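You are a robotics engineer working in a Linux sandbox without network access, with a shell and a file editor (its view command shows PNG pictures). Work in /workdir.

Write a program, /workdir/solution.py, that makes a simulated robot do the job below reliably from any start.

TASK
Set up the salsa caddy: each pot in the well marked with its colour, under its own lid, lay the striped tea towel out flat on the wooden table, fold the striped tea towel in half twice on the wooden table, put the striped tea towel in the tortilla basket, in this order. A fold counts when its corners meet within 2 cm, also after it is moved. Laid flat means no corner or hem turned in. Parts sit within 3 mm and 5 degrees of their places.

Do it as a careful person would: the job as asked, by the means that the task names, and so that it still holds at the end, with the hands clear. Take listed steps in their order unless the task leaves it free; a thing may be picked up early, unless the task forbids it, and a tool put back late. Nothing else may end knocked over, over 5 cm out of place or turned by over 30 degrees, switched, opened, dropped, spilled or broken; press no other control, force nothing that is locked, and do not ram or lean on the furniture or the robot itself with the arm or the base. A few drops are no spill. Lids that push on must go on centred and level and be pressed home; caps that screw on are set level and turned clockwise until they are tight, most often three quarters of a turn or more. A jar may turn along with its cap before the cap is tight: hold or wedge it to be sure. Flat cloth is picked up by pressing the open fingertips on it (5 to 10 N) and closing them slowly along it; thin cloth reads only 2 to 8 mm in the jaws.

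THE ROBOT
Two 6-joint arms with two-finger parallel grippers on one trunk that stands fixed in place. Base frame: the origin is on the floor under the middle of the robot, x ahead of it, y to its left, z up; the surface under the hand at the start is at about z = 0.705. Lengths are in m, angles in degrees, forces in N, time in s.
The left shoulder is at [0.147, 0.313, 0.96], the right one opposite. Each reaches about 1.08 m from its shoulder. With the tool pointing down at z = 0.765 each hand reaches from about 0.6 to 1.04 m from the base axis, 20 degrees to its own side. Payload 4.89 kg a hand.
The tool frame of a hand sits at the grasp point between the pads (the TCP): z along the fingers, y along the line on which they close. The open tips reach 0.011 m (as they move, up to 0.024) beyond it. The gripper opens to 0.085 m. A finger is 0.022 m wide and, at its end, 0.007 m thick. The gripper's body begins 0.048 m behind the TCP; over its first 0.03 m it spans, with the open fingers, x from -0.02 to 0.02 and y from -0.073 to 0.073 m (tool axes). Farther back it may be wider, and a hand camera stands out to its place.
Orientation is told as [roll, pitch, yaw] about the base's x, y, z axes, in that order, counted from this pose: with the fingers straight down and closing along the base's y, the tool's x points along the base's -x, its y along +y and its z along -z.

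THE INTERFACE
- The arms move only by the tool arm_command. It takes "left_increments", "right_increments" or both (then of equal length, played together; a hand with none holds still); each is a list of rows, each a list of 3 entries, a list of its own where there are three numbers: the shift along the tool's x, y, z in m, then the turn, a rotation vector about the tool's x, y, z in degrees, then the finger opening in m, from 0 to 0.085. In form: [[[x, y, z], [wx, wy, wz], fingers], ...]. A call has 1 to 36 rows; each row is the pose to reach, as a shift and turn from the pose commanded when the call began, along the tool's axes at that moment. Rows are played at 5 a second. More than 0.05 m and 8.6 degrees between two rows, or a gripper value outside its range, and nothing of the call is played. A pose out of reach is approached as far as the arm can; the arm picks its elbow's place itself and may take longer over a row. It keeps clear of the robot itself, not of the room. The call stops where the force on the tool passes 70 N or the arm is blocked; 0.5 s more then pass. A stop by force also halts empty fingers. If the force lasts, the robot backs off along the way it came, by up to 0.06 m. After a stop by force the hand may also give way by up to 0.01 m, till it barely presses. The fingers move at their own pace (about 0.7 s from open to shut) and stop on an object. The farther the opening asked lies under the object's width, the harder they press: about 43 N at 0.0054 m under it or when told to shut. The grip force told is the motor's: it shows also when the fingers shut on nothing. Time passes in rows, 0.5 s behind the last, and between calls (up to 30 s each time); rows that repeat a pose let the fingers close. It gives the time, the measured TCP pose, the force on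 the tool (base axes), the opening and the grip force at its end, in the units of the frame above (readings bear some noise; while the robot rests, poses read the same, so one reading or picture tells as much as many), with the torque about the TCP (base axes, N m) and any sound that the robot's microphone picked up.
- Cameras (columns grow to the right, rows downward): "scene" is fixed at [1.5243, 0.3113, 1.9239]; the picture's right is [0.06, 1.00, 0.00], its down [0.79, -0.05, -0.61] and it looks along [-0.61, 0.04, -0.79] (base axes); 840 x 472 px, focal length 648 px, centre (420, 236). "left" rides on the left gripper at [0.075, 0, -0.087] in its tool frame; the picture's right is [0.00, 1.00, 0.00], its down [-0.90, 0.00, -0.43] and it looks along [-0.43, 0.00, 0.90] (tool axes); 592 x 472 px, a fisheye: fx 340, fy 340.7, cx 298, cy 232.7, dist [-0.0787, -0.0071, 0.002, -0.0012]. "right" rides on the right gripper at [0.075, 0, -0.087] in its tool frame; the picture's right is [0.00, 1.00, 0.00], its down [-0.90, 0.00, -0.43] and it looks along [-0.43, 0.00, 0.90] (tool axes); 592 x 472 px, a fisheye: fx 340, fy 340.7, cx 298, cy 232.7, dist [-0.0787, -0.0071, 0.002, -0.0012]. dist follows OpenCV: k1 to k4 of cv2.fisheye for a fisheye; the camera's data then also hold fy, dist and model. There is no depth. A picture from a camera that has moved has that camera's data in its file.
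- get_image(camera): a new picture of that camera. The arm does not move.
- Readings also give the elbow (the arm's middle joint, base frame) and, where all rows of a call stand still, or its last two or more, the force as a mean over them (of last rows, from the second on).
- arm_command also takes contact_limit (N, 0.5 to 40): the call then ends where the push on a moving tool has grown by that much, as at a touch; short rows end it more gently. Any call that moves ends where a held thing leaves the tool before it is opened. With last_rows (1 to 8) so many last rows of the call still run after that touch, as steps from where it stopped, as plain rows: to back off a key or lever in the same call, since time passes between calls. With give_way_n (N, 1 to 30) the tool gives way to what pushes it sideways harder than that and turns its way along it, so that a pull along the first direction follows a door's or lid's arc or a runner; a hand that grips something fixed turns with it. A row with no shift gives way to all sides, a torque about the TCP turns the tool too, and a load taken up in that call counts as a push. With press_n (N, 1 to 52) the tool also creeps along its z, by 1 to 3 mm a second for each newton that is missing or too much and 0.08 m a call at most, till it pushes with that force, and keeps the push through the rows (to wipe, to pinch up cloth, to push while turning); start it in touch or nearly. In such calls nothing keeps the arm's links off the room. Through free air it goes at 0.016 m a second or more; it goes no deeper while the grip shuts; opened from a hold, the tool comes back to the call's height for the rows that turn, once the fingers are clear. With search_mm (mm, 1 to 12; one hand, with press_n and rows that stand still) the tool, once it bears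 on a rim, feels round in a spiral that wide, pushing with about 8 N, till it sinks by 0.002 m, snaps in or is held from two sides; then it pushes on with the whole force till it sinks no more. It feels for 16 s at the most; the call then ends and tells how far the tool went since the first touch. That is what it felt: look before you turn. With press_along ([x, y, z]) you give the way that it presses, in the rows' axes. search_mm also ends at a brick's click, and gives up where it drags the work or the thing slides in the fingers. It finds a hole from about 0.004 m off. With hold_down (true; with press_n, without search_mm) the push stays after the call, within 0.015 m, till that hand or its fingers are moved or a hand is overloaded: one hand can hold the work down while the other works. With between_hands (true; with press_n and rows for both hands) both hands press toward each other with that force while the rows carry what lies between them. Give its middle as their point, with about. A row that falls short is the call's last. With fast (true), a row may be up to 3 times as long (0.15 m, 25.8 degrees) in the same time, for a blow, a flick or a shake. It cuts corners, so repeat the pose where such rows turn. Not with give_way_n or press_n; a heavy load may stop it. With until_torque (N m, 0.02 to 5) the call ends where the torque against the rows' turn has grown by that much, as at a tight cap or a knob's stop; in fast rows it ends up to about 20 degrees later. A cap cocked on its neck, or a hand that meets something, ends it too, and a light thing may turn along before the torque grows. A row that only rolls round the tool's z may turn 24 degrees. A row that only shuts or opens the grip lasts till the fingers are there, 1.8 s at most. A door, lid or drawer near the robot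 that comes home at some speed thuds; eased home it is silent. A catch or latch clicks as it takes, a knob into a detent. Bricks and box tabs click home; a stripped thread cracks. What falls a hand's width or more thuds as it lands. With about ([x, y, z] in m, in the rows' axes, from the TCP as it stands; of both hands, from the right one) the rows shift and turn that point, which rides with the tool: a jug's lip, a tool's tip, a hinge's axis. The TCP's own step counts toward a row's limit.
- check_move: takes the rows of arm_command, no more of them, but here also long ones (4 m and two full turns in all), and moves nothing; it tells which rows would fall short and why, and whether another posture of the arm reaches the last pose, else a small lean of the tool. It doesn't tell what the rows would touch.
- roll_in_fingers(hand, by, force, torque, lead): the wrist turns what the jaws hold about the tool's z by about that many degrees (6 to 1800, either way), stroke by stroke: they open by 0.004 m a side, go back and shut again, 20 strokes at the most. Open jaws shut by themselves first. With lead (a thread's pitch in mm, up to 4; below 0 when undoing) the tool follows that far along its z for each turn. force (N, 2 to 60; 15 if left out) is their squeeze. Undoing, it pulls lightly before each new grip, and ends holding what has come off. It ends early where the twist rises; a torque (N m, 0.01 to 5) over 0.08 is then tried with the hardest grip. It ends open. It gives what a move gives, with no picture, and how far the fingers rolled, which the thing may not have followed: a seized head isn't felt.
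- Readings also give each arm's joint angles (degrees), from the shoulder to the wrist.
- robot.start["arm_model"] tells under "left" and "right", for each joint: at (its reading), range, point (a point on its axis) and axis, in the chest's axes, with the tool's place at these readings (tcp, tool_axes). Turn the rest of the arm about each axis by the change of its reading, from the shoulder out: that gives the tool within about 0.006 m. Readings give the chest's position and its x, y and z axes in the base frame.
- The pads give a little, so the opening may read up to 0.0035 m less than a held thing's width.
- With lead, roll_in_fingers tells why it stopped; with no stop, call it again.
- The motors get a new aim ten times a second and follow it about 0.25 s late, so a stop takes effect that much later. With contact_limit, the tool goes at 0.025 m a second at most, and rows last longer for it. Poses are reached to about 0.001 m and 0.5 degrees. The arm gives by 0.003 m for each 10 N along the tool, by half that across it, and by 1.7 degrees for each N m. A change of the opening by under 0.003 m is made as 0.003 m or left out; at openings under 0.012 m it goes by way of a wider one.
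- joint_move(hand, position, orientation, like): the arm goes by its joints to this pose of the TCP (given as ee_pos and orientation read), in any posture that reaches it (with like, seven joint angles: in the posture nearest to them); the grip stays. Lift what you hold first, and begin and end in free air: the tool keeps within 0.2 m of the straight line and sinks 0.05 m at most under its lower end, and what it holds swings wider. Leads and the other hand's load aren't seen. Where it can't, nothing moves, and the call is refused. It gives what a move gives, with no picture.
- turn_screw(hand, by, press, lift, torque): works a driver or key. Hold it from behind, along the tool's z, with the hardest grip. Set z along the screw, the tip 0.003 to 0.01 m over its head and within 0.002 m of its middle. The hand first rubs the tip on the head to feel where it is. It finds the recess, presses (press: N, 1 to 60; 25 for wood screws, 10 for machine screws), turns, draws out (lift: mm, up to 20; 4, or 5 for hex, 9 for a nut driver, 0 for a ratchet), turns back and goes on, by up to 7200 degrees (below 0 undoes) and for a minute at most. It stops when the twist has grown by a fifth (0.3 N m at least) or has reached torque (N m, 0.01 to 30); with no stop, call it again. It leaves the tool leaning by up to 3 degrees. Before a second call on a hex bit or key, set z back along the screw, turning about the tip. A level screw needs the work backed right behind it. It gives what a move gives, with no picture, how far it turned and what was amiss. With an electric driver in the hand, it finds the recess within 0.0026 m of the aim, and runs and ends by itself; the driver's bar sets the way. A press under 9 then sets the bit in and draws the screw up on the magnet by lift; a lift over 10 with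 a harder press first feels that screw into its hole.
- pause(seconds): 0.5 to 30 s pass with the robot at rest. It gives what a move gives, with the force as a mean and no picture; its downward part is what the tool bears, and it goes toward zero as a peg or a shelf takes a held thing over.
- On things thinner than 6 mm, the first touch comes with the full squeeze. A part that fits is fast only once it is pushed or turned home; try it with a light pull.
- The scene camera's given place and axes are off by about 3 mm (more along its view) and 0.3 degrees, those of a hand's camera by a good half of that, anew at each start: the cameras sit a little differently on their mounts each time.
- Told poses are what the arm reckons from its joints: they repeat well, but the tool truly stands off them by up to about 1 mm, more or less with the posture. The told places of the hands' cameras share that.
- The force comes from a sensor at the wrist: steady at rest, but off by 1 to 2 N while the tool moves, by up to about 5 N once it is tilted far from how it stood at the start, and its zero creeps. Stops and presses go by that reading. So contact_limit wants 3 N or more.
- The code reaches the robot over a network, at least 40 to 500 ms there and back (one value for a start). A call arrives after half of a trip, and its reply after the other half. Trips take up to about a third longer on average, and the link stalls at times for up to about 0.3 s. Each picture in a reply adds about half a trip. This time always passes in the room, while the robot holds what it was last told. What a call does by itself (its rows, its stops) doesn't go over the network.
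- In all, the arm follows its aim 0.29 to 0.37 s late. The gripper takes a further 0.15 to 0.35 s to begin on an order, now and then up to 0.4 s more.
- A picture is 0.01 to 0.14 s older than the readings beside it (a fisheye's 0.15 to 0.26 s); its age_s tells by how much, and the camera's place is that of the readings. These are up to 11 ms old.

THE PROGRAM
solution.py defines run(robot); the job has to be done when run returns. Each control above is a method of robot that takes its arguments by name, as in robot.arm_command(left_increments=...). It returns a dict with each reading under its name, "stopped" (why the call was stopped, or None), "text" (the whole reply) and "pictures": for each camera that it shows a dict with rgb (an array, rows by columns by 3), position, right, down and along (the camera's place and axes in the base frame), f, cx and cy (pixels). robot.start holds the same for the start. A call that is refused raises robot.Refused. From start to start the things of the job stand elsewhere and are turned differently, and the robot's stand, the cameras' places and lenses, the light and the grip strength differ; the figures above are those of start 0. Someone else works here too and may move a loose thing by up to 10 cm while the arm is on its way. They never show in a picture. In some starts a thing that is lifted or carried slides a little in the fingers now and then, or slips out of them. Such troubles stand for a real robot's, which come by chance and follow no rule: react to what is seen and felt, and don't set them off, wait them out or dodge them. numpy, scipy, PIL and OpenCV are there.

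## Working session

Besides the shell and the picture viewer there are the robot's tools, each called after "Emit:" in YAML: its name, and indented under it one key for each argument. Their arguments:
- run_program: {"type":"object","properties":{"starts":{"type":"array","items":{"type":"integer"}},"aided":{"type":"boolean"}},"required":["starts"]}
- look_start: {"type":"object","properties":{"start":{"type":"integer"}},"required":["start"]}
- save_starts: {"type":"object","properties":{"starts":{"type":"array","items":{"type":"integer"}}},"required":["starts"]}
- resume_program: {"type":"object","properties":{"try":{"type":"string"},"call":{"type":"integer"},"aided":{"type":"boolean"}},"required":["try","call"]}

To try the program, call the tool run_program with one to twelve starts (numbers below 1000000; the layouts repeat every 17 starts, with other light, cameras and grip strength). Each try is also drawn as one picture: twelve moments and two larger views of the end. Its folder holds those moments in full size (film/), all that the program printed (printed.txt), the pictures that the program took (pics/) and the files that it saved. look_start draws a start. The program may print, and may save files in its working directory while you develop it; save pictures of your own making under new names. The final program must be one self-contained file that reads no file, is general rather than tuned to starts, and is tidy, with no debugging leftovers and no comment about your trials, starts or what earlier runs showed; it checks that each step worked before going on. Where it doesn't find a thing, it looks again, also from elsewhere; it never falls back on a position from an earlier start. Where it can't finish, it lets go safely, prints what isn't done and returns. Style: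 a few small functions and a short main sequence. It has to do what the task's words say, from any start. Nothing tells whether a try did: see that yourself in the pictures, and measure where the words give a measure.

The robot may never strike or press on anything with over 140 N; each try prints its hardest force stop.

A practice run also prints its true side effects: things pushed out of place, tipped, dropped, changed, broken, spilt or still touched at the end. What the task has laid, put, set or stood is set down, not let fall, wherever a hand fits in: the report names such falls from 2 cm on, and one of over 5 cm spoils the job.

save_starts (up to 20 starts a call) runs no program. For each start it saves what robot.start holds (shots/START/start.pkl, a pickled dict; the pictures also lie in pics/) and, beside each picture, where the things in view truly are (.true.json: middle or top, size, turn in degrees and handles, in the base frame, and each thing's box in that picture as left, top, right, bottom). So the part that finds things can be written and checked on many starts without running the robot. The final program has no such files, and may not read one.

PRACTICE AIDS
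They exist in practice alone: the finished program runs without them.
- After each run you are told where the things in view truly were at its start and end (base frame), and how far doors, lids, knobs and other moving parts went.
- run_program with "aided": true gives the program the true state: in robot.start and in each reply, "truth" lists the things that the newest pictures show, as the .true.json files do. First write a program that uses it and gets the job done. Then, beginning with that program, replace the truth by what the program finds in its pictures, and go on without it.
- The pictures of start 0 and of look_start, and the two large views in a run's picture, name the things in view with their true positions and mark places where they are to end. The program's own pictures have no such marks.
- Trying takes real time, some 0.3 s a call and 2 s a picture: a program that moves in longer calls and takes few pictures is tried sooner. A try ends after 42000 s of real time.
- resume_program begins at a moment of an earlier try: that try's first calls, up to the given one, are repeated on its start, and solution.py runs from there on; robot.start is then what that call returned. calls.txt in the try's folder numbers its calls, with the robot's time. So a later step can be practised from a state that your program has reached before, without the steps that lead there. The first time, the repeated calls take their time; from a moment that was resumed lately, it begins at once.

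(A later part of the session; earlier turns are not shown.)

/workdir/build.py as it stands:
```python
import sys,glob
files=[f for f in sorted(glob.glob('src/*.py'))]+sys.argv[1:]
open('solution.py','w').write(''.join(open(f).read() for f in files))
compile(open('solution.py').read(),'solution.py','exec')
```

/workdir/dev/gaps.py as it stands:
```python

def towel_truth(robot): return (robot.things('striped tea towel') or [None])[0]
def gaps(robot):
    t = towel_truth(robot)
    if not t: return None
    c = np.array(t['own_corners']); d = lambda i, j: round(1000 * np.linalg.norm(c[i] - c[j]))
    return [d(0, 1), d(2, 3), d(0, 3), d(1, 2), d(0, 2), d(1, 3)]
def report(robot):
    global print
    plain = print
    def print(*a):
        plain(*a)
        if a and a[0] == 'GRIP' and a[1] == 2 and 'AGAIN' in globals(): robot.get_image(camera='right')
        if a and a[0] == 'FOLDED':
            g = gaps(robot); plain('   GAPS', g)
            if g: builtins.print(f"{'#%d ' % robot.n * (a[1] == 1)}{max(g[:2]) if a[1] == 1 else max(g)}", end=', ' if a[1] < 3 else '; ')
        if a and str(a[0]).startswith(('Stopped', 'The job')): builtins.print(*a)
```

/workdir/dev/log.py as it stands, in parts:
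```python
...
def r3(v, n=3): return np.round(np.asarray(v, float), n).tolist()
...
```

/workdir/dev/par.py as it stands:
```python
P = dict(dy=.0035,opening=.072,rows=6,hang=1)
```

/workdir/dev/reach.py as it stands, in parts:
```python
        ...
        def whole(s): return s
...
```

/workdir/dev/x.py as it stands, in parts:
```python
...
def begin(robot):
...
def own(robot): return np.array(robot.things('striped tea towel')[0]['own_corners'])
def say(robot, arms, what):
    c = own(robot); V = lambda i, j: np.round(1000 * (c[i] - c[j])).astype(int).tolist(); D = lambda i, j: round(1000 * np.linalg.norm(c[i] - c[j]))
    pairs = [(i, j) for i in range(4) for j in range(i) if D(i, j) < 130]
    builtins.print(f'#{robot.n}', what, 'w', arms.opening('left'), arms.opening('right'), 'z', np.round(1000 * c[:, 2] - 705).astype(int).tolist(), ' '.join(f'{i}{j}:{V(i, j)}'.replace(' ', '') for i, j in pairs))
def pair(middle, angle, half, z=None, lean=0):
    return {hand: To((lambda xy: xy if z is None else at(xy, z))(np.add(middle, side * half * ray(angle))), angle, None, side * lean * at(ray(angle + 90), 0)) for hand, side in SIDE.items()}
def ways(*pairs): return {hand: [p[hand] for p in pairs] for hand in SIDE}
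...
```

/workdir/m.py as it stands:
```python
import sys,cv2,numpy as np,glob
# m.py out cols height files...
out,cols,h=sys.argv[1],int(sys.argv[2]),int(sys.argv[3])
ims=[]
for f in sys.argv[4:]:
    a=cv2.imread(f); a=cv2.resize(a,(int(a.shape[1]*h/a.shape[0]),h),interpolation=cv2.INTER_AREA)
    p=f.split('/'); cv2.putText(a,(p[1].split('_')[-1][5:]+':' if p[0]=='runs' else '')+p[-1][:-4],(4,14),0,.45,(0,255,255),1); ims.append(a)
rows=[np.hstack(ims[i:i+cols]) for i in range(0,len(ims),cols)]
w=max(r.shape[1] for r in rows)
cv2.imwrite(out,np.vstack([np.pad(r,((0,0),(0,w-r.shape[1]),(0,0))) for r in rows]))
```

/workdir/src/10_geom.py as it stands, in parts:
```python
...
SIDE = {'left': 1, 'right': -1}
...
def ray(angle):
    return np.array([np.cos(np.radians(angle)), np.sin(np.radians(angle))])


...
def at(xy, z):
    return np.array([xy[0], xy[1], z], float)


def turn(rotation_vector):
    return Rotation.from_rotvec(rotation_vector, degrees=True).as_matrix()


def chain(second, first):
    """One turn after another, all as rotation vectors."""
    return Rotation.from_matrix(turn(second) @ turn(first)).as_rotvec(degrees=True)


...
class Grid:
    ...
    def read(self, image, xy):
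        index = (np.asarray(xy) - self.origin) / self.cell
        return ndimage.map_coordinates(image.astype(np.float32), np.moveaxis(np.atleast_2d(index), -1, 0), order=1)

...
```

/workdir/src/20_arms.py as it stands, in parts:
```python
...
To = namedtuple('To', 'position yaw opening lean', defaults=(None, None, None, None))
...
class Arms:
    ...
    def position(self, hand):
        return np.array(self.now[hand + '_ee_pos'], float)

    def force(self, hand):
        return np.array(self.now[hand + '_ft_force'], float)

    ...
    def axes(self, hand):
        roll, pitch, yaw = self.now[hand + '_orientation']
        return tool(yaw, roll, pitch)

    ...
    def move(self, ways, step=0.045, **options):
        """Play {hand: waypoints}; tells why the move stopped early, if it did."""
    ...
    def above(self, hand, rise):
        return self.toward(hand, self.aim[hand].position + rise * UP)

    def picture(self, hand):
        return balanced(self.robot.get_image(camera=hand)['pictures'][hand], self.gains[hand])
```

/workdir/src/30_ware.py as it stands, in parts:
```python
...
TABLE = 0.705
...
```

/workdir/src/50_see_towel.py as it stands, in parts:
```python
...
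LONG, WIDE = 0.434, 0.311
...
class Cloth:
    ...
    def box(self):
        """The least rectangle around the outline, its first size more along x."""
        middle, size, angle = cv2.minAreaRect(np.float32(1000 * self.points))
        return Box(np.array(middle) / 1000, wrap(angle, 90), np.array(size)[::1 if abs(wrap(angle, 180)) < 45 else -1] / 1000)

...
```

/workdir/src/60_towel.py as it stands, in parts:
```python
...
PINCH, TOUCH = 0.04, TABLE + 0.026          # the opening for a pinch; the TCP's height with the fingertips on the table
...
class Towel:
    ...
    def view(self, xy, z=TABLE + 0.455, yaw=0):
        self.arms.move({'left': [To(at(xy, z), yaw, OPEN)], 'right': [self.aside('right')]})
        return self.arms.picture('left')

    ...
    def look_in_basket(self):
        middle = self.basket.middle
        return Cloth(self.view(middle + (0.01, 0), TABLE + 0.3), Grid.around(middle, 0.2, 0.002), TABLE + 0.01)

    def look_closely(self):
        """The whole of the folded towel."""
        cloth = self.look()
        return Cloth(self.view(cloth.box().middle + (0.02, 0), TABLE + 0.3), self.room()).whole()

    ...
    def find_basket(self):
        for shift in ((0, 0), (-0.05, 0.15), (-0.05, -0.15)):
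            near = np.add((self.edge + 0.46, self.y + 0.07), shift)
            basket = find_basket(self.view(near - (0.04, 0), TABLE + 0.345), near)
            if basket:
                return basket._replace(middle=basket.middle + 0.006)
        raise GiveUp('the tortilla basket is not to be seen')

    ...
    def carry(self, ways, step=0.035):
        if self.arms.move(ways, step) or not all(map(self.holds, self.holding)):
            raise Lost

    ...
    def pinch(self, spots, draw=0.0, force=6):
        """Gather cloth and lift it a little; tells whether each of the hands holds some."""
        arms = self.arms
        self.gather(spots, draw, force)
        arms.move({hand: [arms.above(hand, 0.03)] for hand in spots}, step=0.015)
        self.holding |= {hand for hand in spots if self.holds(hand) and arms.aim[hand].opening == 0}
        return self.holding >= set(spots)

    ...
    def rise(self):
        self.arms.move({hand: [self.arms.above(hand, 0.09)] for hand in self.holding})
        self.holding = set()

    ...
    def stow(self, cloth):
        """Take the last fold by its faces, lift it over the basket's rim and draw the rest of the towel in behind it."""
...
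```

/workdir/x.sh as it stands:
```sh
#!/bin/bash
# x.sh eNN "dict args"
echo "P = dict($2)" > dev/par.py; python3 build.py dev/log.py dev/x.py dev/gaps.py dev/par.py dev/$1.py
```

```bash
cd /workdir && cat > dev/e48.py <<'E'
def run(robot):
    robot, arms, t = begin(robot)
    t.holding = set(SIDE); half = 0.1385; rest = t.edge + P['rest'] - 0.004; y = 0.12
    t.carry(ways(pair((t.edge + 0.03, y), 90, half, TOUCH + 0.03), pair((rest - 0.025, y), 90, half, TOUCH + 0.025), pair((rest, y), 90, half, TOUCH + 0.008)), 0.02); say(robot, arms, 'drawn')
    arms.move({hand: [To(opening=0.02)] for hand in SIDE})
    arms.move(ways(pair((rest + 0.035, y), 90, half, TOUCH + 0.008)), step=0.012)
    t.rise(); say(robot, arms, f'released {own(robot).tolist()}')
    t.view((t.edge + 0.1, y), TABLE + 0.3); say(robot, arms, f'{own(robot).tolist()}')
E
./x.sh e48 "rest=.18"
```

```text
(no output)
```

Emit:
resume_program:
  try: "036_start39"
  call: 66
  aided: true

```text
start 39: the program ran to its end; ended at 148 s after 6 calls; force stops 0; side effects: none; picture: runs/067_start39/film.png
truly, at the start (base frame, m): salsa pot middle [0.668, 0.537, 0.738], turned 88.0 degrees; salsa lid middle [0.574, 0.394, 0.726], turned -50.0 degrees; salsa pot middle [0.686, 0.415, 0.738], turned -78.0 degrees; salsa lid middle [0.568, 0.658, 0.726], turned 167.0 degrees; salsa pot middle [0.668, 0.665, 0.736], turned 127.0 degrees; salsa lid middle [0.57, 0.539, 0.728], turned -133.0 degrees; striped tea towel middle [0.519, 0.18, 0.73], its own corners [[0.504, 0.141, 0.706], [0.494, 0.3, 0.706], [0.535, 0.242, 0.706], [0.531, 0.019, 0.706]], 22% lying open; wooden table top [0.686, -0.136, 0.705], turned 0.0 degrees; tortilla basket top [0.79, 0.19, 0.709],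 turned -87.0 degrees; salsa caddy middle [0.467, 0.52, 0.717], turned -90.0 degrees; salsa pot board middle [0.635, 0.531, 0.709], turned -87.0 degrees; coffee mill crank middle [0.69, -0.337, 0.903], turned to 0.0 degrees (shut 0.0, open 360.0); tortilla basket middle [0.79, 0.19, 0.725], turned -87.0 degrees
truly, at the end (base frame, m): salsa pot middle [0.668, 0.537, 0.738], turned 88.0 degrees; salsa lid middle [0.574, 0.394, 0.726], turned -50.0 degrees; salsa pot middle [0.686, 0.415, 0.738], turned -78.0 degrees; salsa lid middle [0.568, 0.658, 0.726], turned 167.0 degrees; salsa pot middle [0.668, 0.665, 0.736], turned 127.0 degrees; salsa lid middle [0.57, 0.539, 0.728], turned -133.0 degrees; striped tea towel middle [0.417, 0.119, 0.706], its own corners [[0.319, -0.04, 0.698], [0.315, -0.033, 0.703], [0.316, 0.281, 0.705], [0.317, 0.273, 0.7]], 50% lying open; wooden table top [0.686, -0.136, 0.705], turned 0.0 degrees; tortilla basket top [0.824, 0.185, 0.709], turned -90.0 degrees; coffee mill crank middle [0.69, -0.337, 0.903], turned to 0.0 degrees (shut 0.0, open 360.0); teal gym shorts middle [0.47, -0.283, 0.74], its own corners (two of the hem, then the upper outer ends) [[0.519, -0.294, 0.706], [0.514, -0.177, 0.706], [0.403, -0.164, 0.71], [0.38, -0.312, 0.707]], the middle of its top edge [0.449, -0.206, 0.706], 18% lying open; coffee mill middle [0.69, -0.27, 0.788], turned -90.0 degrees; coffee mill drawer middle [0.668, -0.27, 0.737], slid to 0.0 (shut 0.0, open 0.075); mug middle [0.644, -0.431, 0.751], turned 150.0 degrees
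truly, parts that move: coffee mill crank turns from 0 (shut) to 360 (open) degrees: 0 at the start, 0 to 0 on the way, 0 at the end; coffee mill drawer slides from 0 (shut) to 75 (open) mm: 0 at the start, 0 to 0 on the way, 0 at the end
#1 drawn w 0.0035 0.0029 z [-6, -1, 0, -5] 10:[-3,7,5] 32:[1,-8,-5]
#4 released [[0.319, -0.04, 0.698], [0.315, -0.033, 0.703], [0.316, 0.281, 0.705], [0.317, 0.273, 0.7]] w 0.0195 0.0198 z [-7, -2, 0, -5] 10:[-4,7,5] 32:[1,-8,-5]
#6 [[0.319, -0.04, 0.698], [0.315, -0.033, 0.703], [0.316, 0.281, 0.705], [0.317, 0.273, 0.7]] w 0.0851 0.0851 z [-7, -2, 0, -5] 10:[-4,7,5] 32:[1,-8,-5]
```

```bash
cd /workdir && cat > dev/e49.py <<'E'
def outer(tip, w, tilt, yaw=-90):
    """waypoint that puts the outer pad's tip at a point"""
    s, c = np.sin(np.radians(tilt)), np.cos(np.radians(tilt))
    ext = 0.024 - 2.4 * (w - 0.012) ** 2
    return To(np.array(tip) + w / 2 * np.array([c, 0, s]) - ext * np.array([s, 0, -c]), yaw, w, np.array([0, -tilt, 0.]))
def run(robot):
    robot, arms, t = begin(robot); report(robot)
    e, y, tilt = .336, 0.1205 + P.get('dy', 0), P.get('tilt', 25)
    R = lambda *w, **k: arms.move({'right': list(w)}, **k)
    def show(what): say(robot, arms, what + f" F{r3(arms.force('right'), 1)}"); P.get('see') and arms.picture('right')
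    spine = To(at((P.get('sx', .523), .120), 0), -1, .048, np.array([0, 12., 0]))
    print(arms.move({'left': [spine._replace(position=at(spine.position, TOUCH + 0.13))], 'right': [outer((e - .035, y, .83), .06, tilt)]}))
    print(R(outer((e - .035, y, .686), .06, tilt), step=0.02)); show('down')
    R(outer((e - .005, y, .686), .06, tilt), step=0.008); show('in')
    R(outer((e - .005, y, .706), .02, tilt), step=0.004); show('risen')
    R(To(opening=0)); show('shut')
    t.pinch({'left': spine}, force=8); R(arms.above('right', .03), step=.015); t.holding.add('right'); show('both'); arms.picture('right')
    if P.get('hang'):
        arms.move({h: [arms.above(h, .16)] for h in SIDE}, step=.025); show('hang')
E
./x.sh e49 "see=1,hang=1"
```

```text
(no output)
```

Emit:
resume_program:
  try: "067_start39"
  call: 72
  aided: true

```text
start 39: the program ran to its end; ended at 176 s after 21 calls; force stops 0; side effects: taco towel is still touched; picture: runs/068_start39/film.png
truly, at the start (base frame, m): salsa pot middle [0.668, 0.537, 0.738], turned 88.0 degrees; salsa lid middle [0.574, 0.394, 0.726], turned -50.0 degrees; salsa pot middle [0.686, 0.415, 0.738], turned -78.0 degrees; salsa lid middle [0.568, 0.658, 0.726], turned 167.0 degrees; salsa pot middle [0.668, 0.665, 0.736], turned 127.0 degrees; salsa lid middle [0.57, 0.539, 0.728], turned -133.0 degrees; striped tea towel middle [0.519, 0.18, 0.73], its own corners [[0.504, 0.141, 0.706], [0.494, 0.3, 0.706], [0.535, 0.242, 0.706], [0.531, 0.019, 0.706]], 22% lying open; wooden table top [0.686, -0.136, 0.705], turned 0.0 degrees; tortilla basket top [0.79, 0.19, 0.709], turned -87.0 degrees; salsa caddy middle [0.467, 0.52, 0.717], turned -90.0 degrees; salsa pot board middle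 [0.635, 0.531, 0.709], turned -87.0 degrees; coffee mill crank middle [0.69, -0.337, 0.903], turned to 0.0 degrees (shut 0.0, open 360.0); tortilla basket middle [0.79, 0.19, 0.725], turned -87.0 degrees
truly, at the end (base frame, m): salsa pot middle [0.668, 0.537, 0.738], turned 88.0 degrees; salsa lid middle [0.574, 0.394, 0.726], turned -50.0 degrees; salsa pot middle [0.686, 0.415, 0.738], turned -78.0 degrees; salsa lid middle [0.568, 0.658, 0.726], turned 167.0 degrees; salsa pot middle [0.668, 0.665, 0.736], turned 127.0 degrees; salsa lid middle [0.57, 0.539, 0.728], turned -133.0 degrees; striped tea towel middle [0.34, 0.121, 0.813], its own corners [[0.317, 0.131, 0.794], [0.312, 0.134, 0.816], [0.314, 0.133, 0.808], [0.332, 0.117, 0.814]], 17% lying open; wooden table top [0.686, -0.136, 0.705], turned 0.0 degrees; tortilla basket top [0.824, 0.185, 0.709], turned -90.0 degrees; tortilla basket middle [0.824, 0.185, 0.725], turned -90.0 degrees; teal gym shorts middle [0.47, -0.283, 0.74], its own corners (two of the hem, then the upper outer ends) [[0.519, -0.294, 0.706], [0.514, -0.177, 0.706], [0.403, -0.164, 0.71], [0.38, -0.312, 0.707]], the middle of its top edge [0.449, -0.206, 0.706], 18% lying open
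truly, parts that move: coffee mill crank turns from 0 (shut) to 360 (open) degrees: 0 at the start, 0 to 0 on the way, 0 at the end; coffee mill drawer slides from 0 (shut) to 75 (open) mm: 0 at the start, 0 to 0 on the way, 0 at the end
#3 down F[0.0, 0.6, 1.7] w 0.048 0.0592 z [-7, -2, 0, -5] 10:[-4,7,5] 32:[1,-8,-5]
#5 in F[-0.2, 0.7, 1.1] w 0.048 0.0592 z [-8, -3, -1, -5] 10:[-4,7,5] 32:[1,-7,-4]
#7 risen F[0.0, 0.4, 0.7] w 0.048 0.0166 z [-25, -23, -22, -25] 10:[-4,7,2] 32:[6,-6,-3]
#9 shut F[0.0, 0.5, 1.2] w 0.048 0.0038 z [-25, -23, -21, -24] 10:[-4,7,2] 32:[5,-6,-3]
#17 both F[0.0, 0.9, 0.5] w 0.0 0.0038 z [-28, -24, -21, -23] 10:[-3,7,4] 32:[6,-7,-2]
#20 hang F[0.5, 0.6, 0.7] w 0.0 0.0038 z [88, 111, 103, 108] 10:[-9,6,23] 20:[-8,6,15] 21:[1,0,-8] 30:[9,-10,20] 31:[18,-16,-3] 32:[17,-16,5]
```

```bash
cd /workdir && cat > zr.py <<'E'
import glob,cv2,numpy as np,sys
ims=[]
for r in sys.argv[1:]:
    for f in [f for f in sorted(glob.glob(f'runs/{r}_start*/pics/*right.png')) if '/000_' not in f]:
        im=np.ascontiguousarray(cv2.resize(cv2.imread(f)[130:370,136:456],None,fx=1.4,fy=1.4,interpolation=cv2.INTER_CUBIC)[::-1,::-1]); cv2.putText(im,r+' '+f.split('/')[-1][:5],(2,12),0,.4,(255,0,0)); ims.append(im)
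n=min(len(ims),3); ims+=[0*ims[0]]*(-len(ims)%n)
cv2.imwrite('viz/b.png',np.vstack([np.hstack(ims[i:i+n]) for i in range(0,len(ims),n)]))
E
python3 zr.py 068; cat runs/068_start39/log.txt | cut -c1-170
```

```text
#1 PIC left
   TOWEL [[0.319,-0.04,0.698],[0.315,-0.033,0.703],[0.316,0.281,0.705],[0.317,0.273,0.7]] open 0.5 top 0.715
#2 t=152/9 l [0.523,0.1201,0.8609] o=[-0.1,12.3,-0.9] F=[0.0,-0.3,0.5] w=0.048 g=0.0  
#2 t=152/9 r [0.3201,0.1199,0.8587] o=[25.2,-0.1,-90.0] F=[0.6,0.3,1.8] w=0.0592 g=0.1  
None
#3 t=155/15 r [0.3206,0.1197,0.7148] o=[25.2,-0.2,-90.0] F=[0.0,0.6,1.7] w=0.0592 g=0.1  
None
#4 PIC right
#5 t=157/29 r [0.35,0.1196,0.7151] o=[25.1,-0.2,-90.0] F=[-0.2,0.7,1.1] w=0.0592 g=0.0  
   TOWEL [[0.319,-0.039,0.697],[0.315,-0.032,0.702],[0.316,0.28,0.704],[0.317,0.273,0.7]] open 0.49 top 0.715
#6 PIC right
#7 t=159/54 r [0.3302,0.1196,0.7314] o=[25.1,0.2,-90.0] F=[0.0,0.4,0.7] w=0.0166 g=0.0  stopped in row 7 (right hand): the held thing left the tool; the commanded pose is
   TOWEL [[0.315,-0.031,0.68],[0.311,-0.024,0.682],[0.31,0.272,0.683],[0.316,0.266,0.68]] open 0.45 top 0.732
#8 PIC right
   TOWEL [[0.315,-0.032,0.68],[0.311,-0.025,0.681],[0.31,0.273,0.683],[0.316,0.266,0.68]] open 0.45 top 0.731
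#9 t=161/75 r [0.3301,0.1196,0.7313] o=[25.1,0.2,-90.0] F=[0.0,0.5,1.2] w=0.0038 g=33.5  
   TOWEL [[0.315,-0.03,0.68],[0.311,-0.023,0.682],[0.309,0.268,0.684],[0.314,0.262,0.681]] open 0.45 top 0.734
#10 PIC right
#11 t=163/95 l [0.5222,0.1205,0.7713] o=[-0.1,12.4,-0.9] F=[0.6,0.0,0.0] w=0.048 g=0.0  
#12 t=166/122 l [0.5223,0.1204,0.7282] o=[0.0,12.2,-0.9] F=[0.4,-0.4,1.5] w=0.048 g=0.1 {'contact_limit': 4} stopped in row 10 (left hand): the force on the tool changed 
#13 t=167/135 l [0.5222,0.1203,0.7281] o=[0.0,12.2,-0.9] F=[-2.0,0.5,8.8] w=0.048 g=0.6 {'press_n': 8} 
   TOWEL [[0.315,-0.03,0.68],[0.311,-0.023,0.682],[0.309,0.269,0.684],[0.314,0.262,0.681]] open 0.45 top 0.734
#14 t=169/152 l [0.5225,0.1205,0.7298] o=[0.0,12.2,-0.8] F=[0.3,0.2,0.8] w=0.0326 g=0.0 {'press_n': 8} stopped in row 1 (left hand): the held thing left the tool; the com
   TOWEL [[0.315,-0.03,0.68],[0.311,-0.023,0.682],[0.309,0.268,0.684],[0.314,0.262,0.681]] open 0.45 top 0.734
#15 t=170/164 l [0.5227,0.1204,0.7331] o=[0.0,12.1,-0.8] F=[0.2,0.5,-0.5] w=0.0 g=25.5  
#16 t=172/176 l [0.5226,0.1206,0.7625] o=[0.0,12.1,-0.8] F=[0.5,0.3,-0.6] w=0.0 g=26.0  
#17 t=173/187 r [0.3302,0.1194,0.7611] o=[25.1,0.2,-90.0] F=[0.0,0.9,0.5] w=0.0038 g=33.9  
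   TOWEL [[0.31,-0.011,0.677],[0.307,-0.004,0.681],[0.307,0.25,0.684],[0.313,0.243,0.682]] open 0.44 top 0.764
#18 PIC right
   TOWEL [[0.311,-0.011,0.677],[0.307,-0.004,0.681],[0.307,0.25,0.684],[0.313,0.243,0.682]] open 0.44 top 0.764
#19 PIC right
#20 t=176/212 l [0.5227,0.1207,0.9233] o=[0.0,12.0,-0.8] F=[0.2,0.6,-0.7] w=0.0 g=25.3  
#20 t=176/212 r [0.3299,0.1188,0.9214] o=[25.0,0.1,-90.0] F=[0.5,0.6,0.7] w=0.0038 g=33.7  
   TOWEL [[0.315,0.128,0.793],[0.306,0.134,0.816],[0.307,0.134,0.808],[0.324,0.118,0.813]] open 0.17 top 0.925
#21 PIC right
   TOWEL [[0.318,0.127,0.793],[0.31,0.134,0.816],[0.311,0.133,0.808],[0.329,0.117,0.814]] open 0.17 top 0.925
```

View /workdir/viz/b.png

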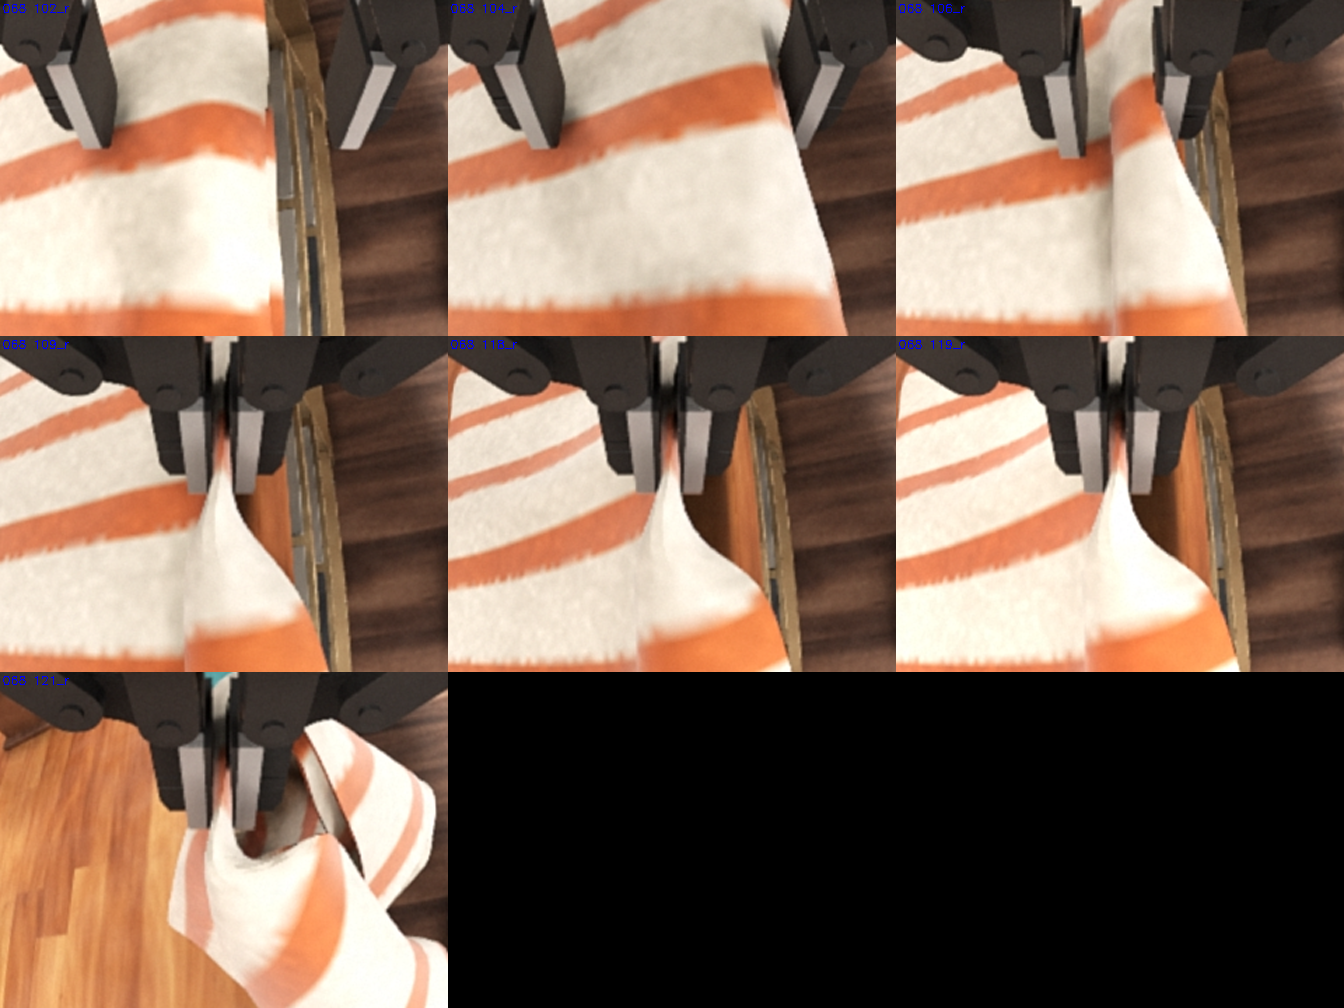

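```bash
cd /workdir
cat > dev/e50.py <<'E'
def outer(tip, w, tilt, yaw=-90):
    """waypoint that puts the outer pad's tip at a point"""
    s, c = np.sin(np.radians(tilt)), np.cos(np.radians(tilt))
    ext = 0.024 - 2.4 * (w - 0.012) ** 2
    return To(np.array(tip) + w / 2 * np.array([c, 0, s]) - ext * np.array([s, 0, -c]), yaw, w, np.array([0, -tilt, 0.]))
def run(robot):
    robot, arms, t = begin(robot); report(robot)
    e, y, tilt = .336, 0.1205 + P.get('dy', 0), P.get('tilt', 25)
    R = lambda *w, **k: arms.move({'right': list(w)}, **k)
    def show(what, see=0): say(robot, arms, what + f" F{r3(arms.force('right'), 1)}"); (see or P.get('see')) and arms.picture('right')
    spine = To(at((P.get('sx', .523), .120 + P.get('sdy', 0)), 0), -1, .048, np.array([0, 12., 0]))
    arms.move({'left': [spine._replace(position=at(spine.position, TOUCH + 0.13))], 'right': [outer((e - .035, y, .83), .06, tilt), outer((e - .035, y, .686), .06, tilt)]})
    R(outer((e - .005, y, .686), .06, tilt), outer((e - .005, y, .71), .05, tilt), step=0.006); show('risen')
    R(outer((e - .003, y, .71), .016, tilt), step=0.004); show('closing')
    R(To(opening=0)); show('shut', 1)
    t.pinch({'left': spine}, force=8); R(arms.above('right', .03), step=.015); t.holding.add('right'); show('both')
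    tips = [arms.position(h) + 0.024 * arms.axes(h)[:, 2] for h in ('right', 'left')]
    middle, half = (tips[0] + tips[1])[:2] / 2, np.linalg.norm((tips[1] - tips[0])[:2]) / 2 + P.get('taut', 0)
    def hands(*poses):
        out = {h: [] for h in SIDE}
        for xy, rise, angle, roll in poses:
            for h, side in SIDE.items():
                lean = chain([0, roll, 0], (12 if side > 0 else -tilt) * at(ray(angle + 90), 0))
                out[h].append(To(at(xy + side * half * ray(angle), TOUCH - 0.024 + rise) + 0.024 * turn(lean)[:, 2], angle - 90 * (side < 0), None, lean))
        return out
    high, back, rest, roll, y = WIDE / 2 + 0.035, np.array([0.3, t.y]), t.edge + 0.205, P.get('roll', 12), 0.185
    t.carry(hands(*[(middle + (back - middle) * k, high, 90 * k, 0) for k in np.linspace(0, 1, 5)], (back, 0.07, 90, 0)), 0.025); show('beyond')
    t.carry(hands(((t.edge + 0.03, t.y), 0.03, 90, 0), ((rest - 0.025, y), 0.025, 90, roll), ((rest, y), 0.008, 90, roll)), 0.02); show('drawn', 1)
    arms.move({hand: [To(opening=0.02)] for hand in SIDE})
    arms.move(hands(((rest + 0.008, y), 0.048, 90, roll)), step=0.012)
    t.rise(); show('released')
    cloth = t.look_closely(); say(robot, arms, f'{r3(cloth.box().size)}')
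    if P.get('stow'):
        t.basket = t.find_basket(); t.stow(cloth); cloth = t.look_in_basket().whole(); say(robot, arms, f'{r3(cloth.box().size)}')
E
./x.sh e50 "see=1"
```

```text
(no output)
```

Emit:
resume_program:
  try: "067_start39"
  call: 72
  aided: true

```text
start 39: the program ran to its end; ended at 198 s after 27 calls; force stops 0; side effects: none; picture: runs/069_start39/film.png
truly, at the start (base frame, m): salsa pot middle [0.668, 0.537, 0.738], turned 88.0 degrees; salsa lid middle [0.574, 0.394, 0.726], turned -50.0 degrees; salsa pot middle [0.686, 0.415, 0.738], turned -78.0 degrees; salsa lid middle [0.568, 0.658, 0.726], turned 167.0 degrees; salsa pot middle [0.668, 0.665, 0.736], turned 127.0 degrees; salsa lid middle [0.57, 0.539, 0.728], turned -133.0 degrees; striped tea towel middle [0.519, 0.18, 0.73], its own corners [[0.504, 0.141, 0.706], [0.494, 0.3, 0.706], [0.535, 0.242, 0.706], [0.531, 0.019, 0.706]], 22% lying open; wooden table top [0.686, -0.136, 0.705], turned 0.0 degrees; tortilla basket top [0.79, 0.19, 0.709], turned -87.0 degrees; salsa caddy middle [0.467, 0.52, 0.717], turned -90.0 degrees; salsa pot board middle [0.635, 0.531, 0.709], turned -87.0 degrees; coffee mill crank middle [0.69, -0.337, 0.903], turned to 0.0 degrees (shut 0.0, open 360.0); tortilla basket middle [0.79, 0.19, 0.725], turned -87.0 degrees
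truly, at the end (base frame, m): salsa pot middle [0.668, 0.537, 0.738], turned 88.0 degrees; salsa lid middle [0.574, 0.394, 0.726], turned -50.0 degrees; salsa pot middle [0.686, 0.415, 0.738], turned -78.0 degrees; salsa lid middle [0.568, 0.658, 0.726], turned 167.0 degrees; salsa pot middle [0.668, 0.665, 0.736], turned 127.0 degrees; salsa lid middle [0.57, 0.539, 0.728], turned -133.0 degrees; striped tea towel middle [0.492, 0.166, 0.71], its own corners [[0.471, 0.042, 0.71], [0.484, 0.038, 0.706], [0.401, 0.069, 0.707], [0.395, 0.073, 0.706]], 29% lying open; wooden table top [0.686, -0.136, 0.705], turned 0.0 degrees; tortilla basket top [0.824, 0.185, 0.709], turned -90.0 degrees; coffee mill crank middle [0.69, -0.337, 0.903], turned to 0.0 degrees (shut 0.0, open 360.0); teal gym shorts middle [0.47, -0.283, 0.74], its own corners (two of the hem, then the upper outer ends) [[0.519, -0.294, 0.706], [0.514, -0.177, 0.706], [0.403, -0.164, 0.71], [0.38, -0.312, 0.707]], the middle of its top edge [0.449, -0.206, 0.706], 18% lying open; coffee mill middle [0.69, -0.27, 0.788], turned -90.0 degrees; coffee mill drawer middle [0.668, -0.27, 0.737], slid to 0.0 (shut 0.0, open 0.075); mug middle [0.644, -0.431, 0.751], turned 150.0 degrees; tortilla basket middle [0.824, 0.185, 0.725], turned -90.0 degrees
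truly, parts that move: coffee mill crank turns from 0 (shut) to 360 (open) degrees: 0 at the start, 0 to 0 on the way, 0 at the end; coffee mill drawer slides from 0 (shut) to 75 (open) mm: 0 at the start, 0 to 0 on the way, 0 at the end
#2 risen F[-0.1, 0.8, 1.5] w 0.0477 0.0493 z [-4, 1, 1, -4] 10:[-3,6,5] 32:[1,-7,-5]
#4 closing F[0.4, 0.0, 1.6] w 0.0477 0.0157 z [-5, 0, 0, -4] 10:[-3,6,5] 32:[1,-7,-4]
#6 shut F[0.1, 0.3, 0.9] w 0.0477 0.008 z [-7, -3, -1, -5] 10:[-3,6,4] 32:[2,-7,-4]
#14 both F[0.7, 0.6, 0.5] w 0.0029 0.008 z [1, 3, 1, 1] 10:[-2,6,2] 32:[1,-8,0]
#16 beyond F[0.5, 3.9, -0.2] w 0.0029 0.0045 z [-42, -32, -42, -49] 10:[15,-6,10] 20:[-17,-3,0] 21:[-32,3,-10] 30:[-6,-1,-7] 31:[-21,5,-17] 32:[11,2,-7]
#18 drawn F[-0.3, 2.0, 2.1] w 0.0029 0.0045 z [2, 1, 4, 1] 10:[14,-3,-1] 20:[-67,26,2] 21:[-81,29,3] 30:[-74,31,-1] 31:[-88,34,0] 32:[-7,5,-3]
#22 released F[1.1, -1.2, -1.8] w 0.0198 0.0205 z [5, 1, 2, 1] 10:[13,-4,-4] 20:[-70,27,-3] 21:[-83,31,1] 30:[-76,31,-4] 31:[-89,35,0] 32:[-6,4,-1]
#27 [0.194, 0.246] w 0.0851 0.0851 z [5, 1, 2, 1] 10:[13,-4,-4] 20:[-70,27,-3] 21:[-83,31,1] 30:[-76,31,-4] 31:[-89,35,0] 32:[-6,4,-1]
```

```bash
cd /workdir && python3 zr.py 069; cat runs/069_start39/log.txt | cut -c1-150 | tail -42; ls runs/069_start39/pics runs/069_start39/film
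```

```text
#6 t=164/82 r [0.3298,0.1199,0.7343] o=[25.0,0.0,-89.7] F=[0.1,0.3,0.9] w=0.008 g=9.0  
   TOWEL [[0.314,-0.034,0.698],[0.311,-0.028,0.702],[0.314,0.276,0.704],[0.316,0.269,0.7]] open 0.48 top 0.732
#7 PIC right
#8 t=165/92 l [0.5226,0.1199,0.7713] o=[-0.2,12.2,-1.1] F=[0.1,-0.1,0.5] w=0.0477 g=0.1  
   TOWEL [[0.315,-0.034,0.698],[0.311,-0.028,0.702],[0.314,0.276,0.704],[0.316,0.269,0.7]] open 0.48 top 0.732
#9 t=168/105 l [0.5224,0.1201,0.7289] o=[-0.2,12.1,-1.1] F=[0.0,0.0,1.4] w=0.048 g=0.4 {'contact_limit': 4} stopped in row 10 (left hand): the force o
   TOWEL [[0.314,-0.034,0.698],[0.311,-0.028,0.702],[0.314,0.276,0.704],[0.316,0.269,0.7]] open 0.48 top 0.732
#10 t=170/110 l [0.5223,0.12,0.7287] o=[-0.1,12.0,-1.1] F=[0.6,1.8,7.7] w=0.048 g=1.3 {'press_n': 8} 
#11 t=172/124 l [0.5233,0.1198,0.7316] o=[-0.3,11.7,-1.1] F=[-0.5,-0.5,9.7] w=0.0109 g=1.5 {'press_n': 8} 
   TOWEL [[0.323,-0.035,0.706],[0.32,-0.029,0.708],[0.324,0.278,0.708],[0.324,0.271,0.706]] open 0.47 top 0.732
#12 t=173/135 l [0.5223,0.1201,0.7315] o=[-0.3,12.2,-1.1] F=[0.2,0.1,0.7] w=0.0029 g=34.5  
   TOWEL [[0.324,-0.035,0.706],[0.321,-0.029,0.708],[0.324,0.278,0.708],[0.324,0.271,0.706]] open 0.47 top 0.732
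#13 t=175/144 l [0.5223,0.1206,0.761] o=[-0.3,12.3,-1.1] F=[-1.2,0.1,-1.0] w=0.0029 g=33.5  
   TOWEL [[0.328,-0.034,0.706],[0.326,-0.029,0.708],[0.327,0.277,0.708],[0.327,0.27,0.706]] open 0.46 top 0.752
#14 t=176/153 r [0.3295,0.1193,0.7646] o=[25.0,0.0,-89.7] F=[0.7,0.6,0.5] w=0.008 g=8.7  
   TOWEL [[0.322,-0.025,0.706],[0.32,-0.019,0.708],[0.321,0.267,0.706],[0.322,0.259,0.706]] open 0.44 top 0.762
#15 PIC right
#16 t=183/197 l [0.2992,0.2132,0.8018] o=[0.5,11.9,90.0] F=[-0.2,-5.3,-0.2] w=0.0029 g=33.7  
#16 t=183/197 r [0.2997,0.0207,0.7986] o=[25.4,0.1,0.3] F=[0.5,3.9,-0.2] w=0.0045 g=34.1  
   TOWEL [[0.301,-0.003,0.663],[0.316,-0.009,0.673],[0.284,-0.006,0.663],[0.295,-0.004,0.656]] open 0.12 top 0.795
#17 PIC right
   TOWEL [[0.302,-0.003,0.663],[0.317,-0.009,0.673],[0.285,-0.007,0.663],[0.29,-0.005,0.655]] open 0.11 top 0.795
#18 t=187/230 l [0.5489,0.2782,0.7391] o=[12.5,11.8,92.8] F=[-0.6,-3.7,0.4] w=0.0029 g=34.0  
#18 t=187/230 r [0.5485,0.0875,0.7378] o=[25.5,11.7,0.5] F=[-0.3,2.0,2.1] w=0.0045 g=33.4  
   TOWEL [[0.47,0.041,0.707],[0.484,0.038,0.706],[0.403,0.067,0.709],[0.396,0.072,0.706]] open 0.28 top 0.738
#19 PIC right
   TOWEL [[0.47,0.041,0.707],[0.485,0.038,0.706],[0.403,0.067,0.709],[0.396,0.072,0.706]] open 0.28 top 0.738
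#20 t=190/251 l [0.5497,0.2794,0.7378] o=[12.6,11.5,92.6] F=[-0.1,-0.5,-0.5] w=0.0198 g=0.0  
#20 t=190/251 r [0.5491,0.0876,0.7377] o=[25.4,11.5,0.7] F=[0.7,-1.2,-0.5] w=0.0198 g=0.0  
   TOWEL [[0.471,0.042,0.71],[0.484,0.038,0.706],[0.402,0.069,0.708],[0.396,0.072,0.706]] open 0.29 top 0.736
#21 t=191/260 l [0.5574,0.2789,0.7775] o=[12.6,11.5,92.6] F=[0.2,0.3,-0.6] w=0.0198 g=0.2  
#21 t=191/260 r [0.5568,0.0856,0.7757] o=[25.2,12.0,0.1] F=[1.2,-1.4,-0.8] w=0.0205 g=0.1  
   TOWEL [[0.471,0.042,0.71],[0.484,0.038,0.706],[0.401,0.069,0.707],[0.395,0.073,0.706]] open 0.29 top 0.731
#22 t=192/262 l [0.5583,0.2796,0.8668] o=[12.5,11.5,92.6] F=[1.0,0.2,-0.6] w=0.0198 g=0.1  
#22 t=192/262 r [0.5578,0.0859,0.8651] o=[25.2,12.0,0.1] F=[1.1,-1.2,-1.8] w=0.0205 g=0.0  
#23 PIC right
#24 t=196/269 l [0.5174,0.1186,1.1589] o=[0.4,0.4,-0.2] F=[0.8,-0.6,-0.5] w=0.0851 g=0.0  
#24 t=196/269 r [0.4613,-0.3007,1.079] o=[0.4,0.0,0.4] F=[1.3,0.0,0.1] w=0.0851 g=0.0  
#25 PIC left
#26 t=198/274 l [0.5187,0.16,1.0048] o=[-0.1,0.0,-0.1] F=[0.2,-0.3,0.3] w=0.0851 g=0.0  
#26 t=198/274 r [0.4613,-0.3002,1.0793] o=[0.2,0.0,0.5] F=[0.5,0.2,0.3] w=0.0851 g=0.1  
#27 PIC left
runs/069_start39/film:
00_148s.png
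01_156s.png
02_156s.png
03_165s.png
04_165s.png
05_175s.png
06_175s.png
07_187s.png
08_187s.png
09_198s.png
10_198s.png
11_198s.png

runs/069_start39/pics:
098_left.json
098_left.png
101_right.json
101_right.png
104_right.json
104_right.png
106_right.json
106_right.png
116_right.json
116_right.png
118_right.json
118_right.png
121_right.json
121_right.png
125_right.json
125_right.png
127_left.json
127_left.png
130_left.json
130_left.png
```

View /workdir/viz/b.png

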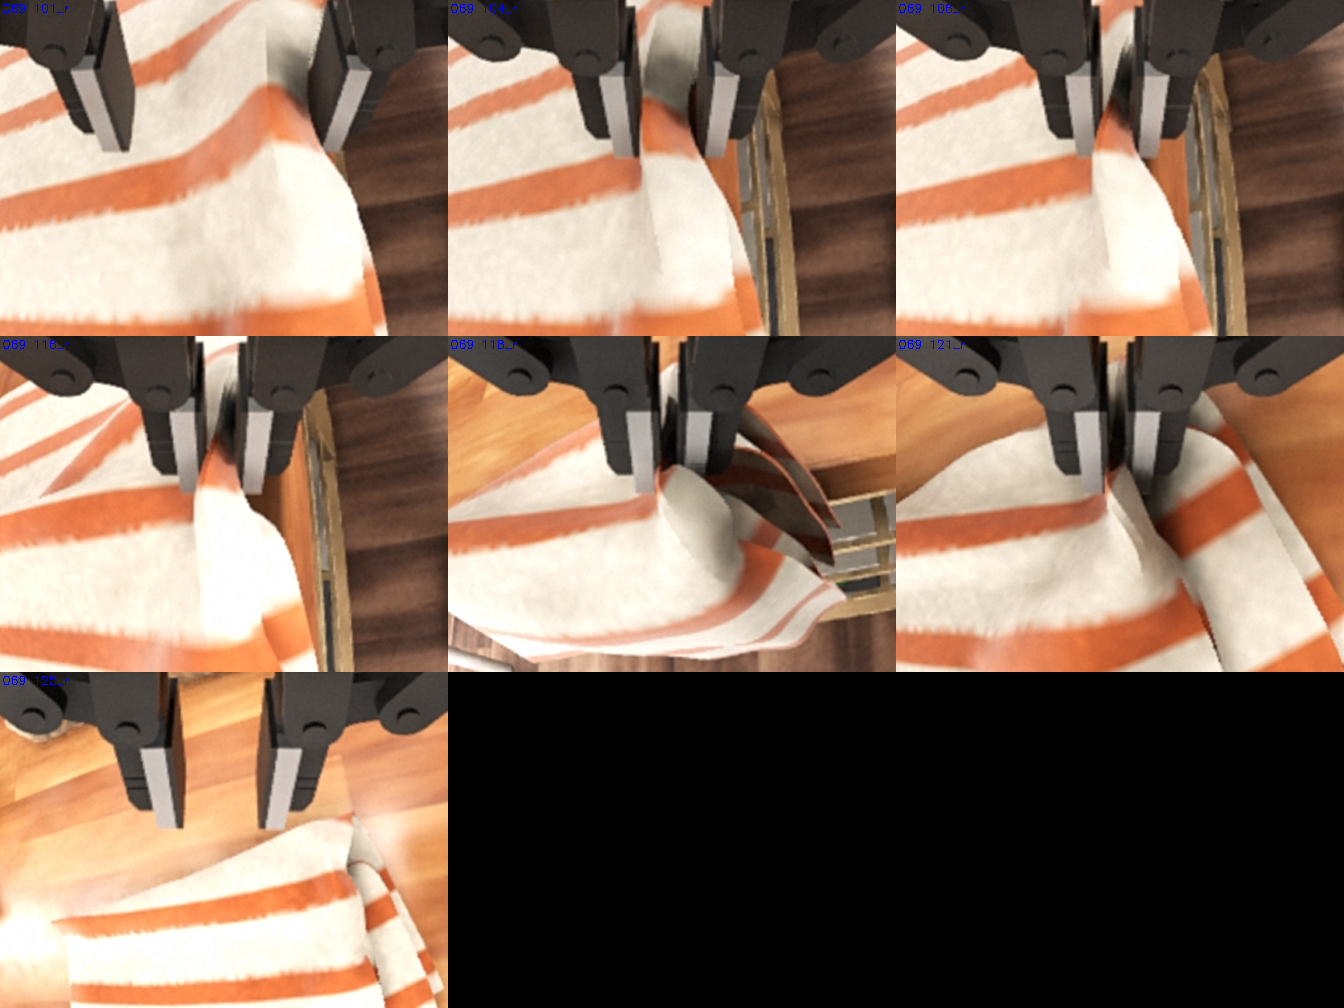

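```bash
cd /workdir
python3 - <<'E'
s=open('dev/e50.py').read()
a=s.index("    arms.move({'left': [spine._replace"); b=s.index("    t.pinch(")
s=s[:a]+'''    ox, oz = P.get('ox', .008), P.get('oz', .714)
    arms.move({'left': [spine._replace(position=at(spine.position, TOUCH + 0.13))], 'right': [outer((e - .035, y, .83), .085, tilt), outer((e - .035, y, .673), .085, tilt)]})
    R(outer((e - .012, y, .673), .085, tilt), outer((e - .011, y, .695), .085, tilt), outer((e - ox, y, oz), .05, tilt), step=0.006); show('risen')
    R(outer((e - ox, y, oz), .016, tilt), step=0.004); show('closing')
    R(To(opening=0)); show('shut', 1)
'''+s[b:]
s=s.replace("(12 if side > 0 else -tilt)","(12 if side > 0 else -tilt - (P.get('lean', tilt) - tilt) * angle / 90)")
open('dev/e51.py','w').write(s)
E
./x.sh e51 "see=1,tilt=28,lean=50,taut=-.002"
```

```text
(no output)
```

Emit:
resume_program:
  try: "067_start39"
  call: 72
  aided: true

```text
start 39: the program ran to its end; ended at 194 s after 27 calls; force stops 0; side effects: none; picture: runs/070_start39/film.png
truly, at the start (base frame, m): salsa pot middle [0.668, 0.537, 0.738], turned 88.0 degrees; salsa lid middle [0.574, 0.394, 0.726], turned -50.0 degrees; salsa pot middle [0.686, 0.415, 0.738], turned -78.0 degrees; salsa lid middle [0.568, 0.658, 0.726], turned 167.0 degrees; salsa pot middle [0.668, 0.665, 0.736], turned 127.0 degrees; salsa lid middle [0.57, 0.539, 0.728], turned -133.0 degrees; striped tea towel middle [0.519, 0.18, 0.73], its own corners [[0.504, 0.141, 0.706], [0.494, 0.3, 0.706], [0.535, 0.242, 0.706], [0.531, 0.019, 0.706]], 22% lying open; wooden table top [0.686, -0.136, 0.705], turned 0.0 degrees; tortilla basket top [0.79, 0.19, 0.709], turned -87.0 degrees; salsa caddy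 middle [0.467, 0.52, 0.717], turned -90.0 degrees; salsa pot board middle [0.635, 0.531, 0.709], turned -87.0 degrees; coffee mill crank middle [0.69, -0.337, 0.903], turned to 0.0 degrees (shut 0.0, open 360.0); tortilla basket middle [0.79, 0.19, 0.725], turned -87.0 degrees
truly, at the end (base frame, m): salsa pot middle [0.668, 0.537, 0.738], turned 88.0 degrees; salsa lid middle [0.574, 0.394, 0.726], turned -50.0 degrees; salsa pot middle [0.686, 0.415, 0.738], turned -78.0 degrees; salsa lid middle [0.568, 0.658, 0.726], turned 167.0 degrees; salsa pot middle [0.668, 0.665, 0.736], turned 127.0 degrees; salsa lid middle [0.57, 0.539, 0.728], turned -133.0 degrees; striped tea towel middle [0.493, 0.168, 0.709], its own corners [[0.458, 0.045, 0.709], [0.475, 0.041, 0.706], [0.412, 0.067, 0.707], [0.414, 0.067, 0.706]], 29% lying open; wooden table top [0.686, -0.136, 0.705], turned 0.0 degrees; tortilla basket top [0.824, 0.185, 0.709], turned -90.0 degrees; coffee mill crank middle [0.69, -0.337, 0.903], turned to 0.0 degrees (shut 0.0, open 360.0); teal gym shorts middle [0.47, -0.283, 0.74], its own corners (two of the hem, then the upper outer ends) [[0.519, -0.294, 0.706], [0.514, -0.177, 0.706], [0.403, -0.164, 0.71], [0.38, -0.312, 0.707]], the middle of its top edge [0.449, -0.206, 0.706], 18% lying open; coffee mill middle [0.69, -0.27, 0.788], turned -90.0 degrees; coffee mill drawer middle [0.668, -0.27, 0.737], slid to 0.0 (shut 0.0, open 0.075); mug middle [0.644, -0.431, 0.751], turned 150.0 degrees; tortilla basket middle [0.824, 0.185, 0.725], turned -90.0 degrees
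truly, parts that move: coffee mill crank turns from 0 (shut) to 360 (open) degrees: 0 at the start, 0 to 0 on the way, 0 at the end; coffee mill drawer slides from 0 (shut) to 75 (open) mm: 0 at the start, 0 to 0 on the way, 0 at the end
#2 risen F[0.0, 0.4, 1.1] w 0.048 0.0509 z [-5, 1, 1, -4] 10:[-3,6,6] 32:[1,-7,-5]
#4 closing F[0.3, 0.3, 1.5] w 0.048 0.016 z [-5, 1, 1, -4] 10:[-3,6,6] 32:[1,-7,-5]
#6 shut F[1.2, 0.5, 3.0] w 0.048 0.0029 z [-3, 2, 2, -4] 10:[-3,6,5] 32:[1,-7,-6]
#14 both F[0.4, 0.3, 1.1] w 0.0051 0.0026 z [1, 3, 2, 1] 10:[-2,6,2] 32:[0,-8,-1]
#16 beyond F[0.8, -1.3, -0.6] w 0.0048 0.0026 z [-58, -48, -54, -63] 10:[18,-5,10] 20:[0,-3,4] 21:[-18,2,-6] 30:[0,2,-5] 31:[-18,7,-15] 32:[0,5,-9]
#18 drawn F[0.1, -1.4, 1.2] w 0.0048 0.0026 z [3, 1, 2, 1] 10:[18,-5,-2] 20:[-48,28,-1] 21:[-66,33,1] 30:[-43,28,-2] 31:[-61,33,0] 32:[5,0,-1]
#22 released F[1.7, -1.6, -1.1] w 0.0198 0.0195 z [4, 1, 2, 1] 10:[17,-4,-3] 20:[-46,22,-2] 21:[-63,26,1] 30:[-44,22,-3] 31:[-61,26,0] 32:[2,0,-1]
#27 [0.185, 0.247] w 0.0851 0.0851 z [4, 1, 2, 1] 10:[17,-4,-3] 20:[-46,22,-2] 21:[-63,26,1] 30:[-44,22,-3] 31:[-61,26,0] 32:[2,0,-1]
```

```bash
cd /workdir && python3 zr.py 070; python3 m.py viz/a.png 2 472 runs/070_start39/pics/130_left.png runs/070_start39/pics/121_right.png runs/070_start39/pics/118_right.png runs/070_start39/film/07*; cat runs/070_start39/log.txt | cut -c1-150 | grep -A9 "^#16"
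```

```text
#16 t=179/140 l [0.2996,0.2144,0.8002] o=[0.3,11.7,90.2] F=[0.0,0.1,-0.1] w=0.0048 g=8.2  
#16 t=179/140 r [0.299,0.0119,0.792] o=[50.2,-0.2,0.2] F=[0.8,-1.3,-0.6] w=0.0026 g=33.3  
   TOWEL [[0.294,0.006,0.647],[0.312,0.001,0.657],[0.294,0.003,0.651],[0.294,0.008,0.642]] open 0.1 top 0.792
#17 PIC right
   TOWEL [[0.296,0.006,0.646],[0.319,0.001,0.655],[0.29,0.002,0.65],[0.297,0.009,0.642]] open 0.11 top 0.791
#18 t=183/169 l [0.5493,0.2803,0.7372] o=[12.4,11.8,92.8] F=[-0.1,-0.4,-0.1] w=0.0048 g=8.2  
#18 t=183/169 r [0.5479,0.077,0.7319] o=[50.1,11.7,0.2] F=[0.1,-1.4,1.2] w=0.0026 g=34.1  
   TOWEL [[0.436,0.052,0.708],[0.454,0.047,0.706],[0.388,0.08,0.707],[0.393,0.08,0.706]] open 0.28 top 0.733
#19 PIC right
#20 t=185/180 l [0.549,0.2803,0.7371] o=[12.4,11.8,92.8] F=[0.0,0.0,-0.8] w=0.0198 g=0.0  
#20 t=185/180 r [0.5481,0.0771,0.7316] o=[50.2,11.7,0.2] F=[0.8,-0.6,2.3] w=0.0198 g=0.1  [ WARN:0@0.009] global loadsave.cpp:275 findDecoder imread_('runs/070_start39/pics/130_left.png'): can't open/read file: check file path/integrity
Traceback (most recent call last):
  File "/workdir/m.py", line 6, in <module>
    a=cv2.imread(f); a=cv2.resize(a,(int(a.shape[1]*h/a.shape[0]),h),interpolation=cv2.INTER_AREA)
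                                         ^^^^^^^
AttributeError: 'NoneType' object has no attribute 'shape'
```

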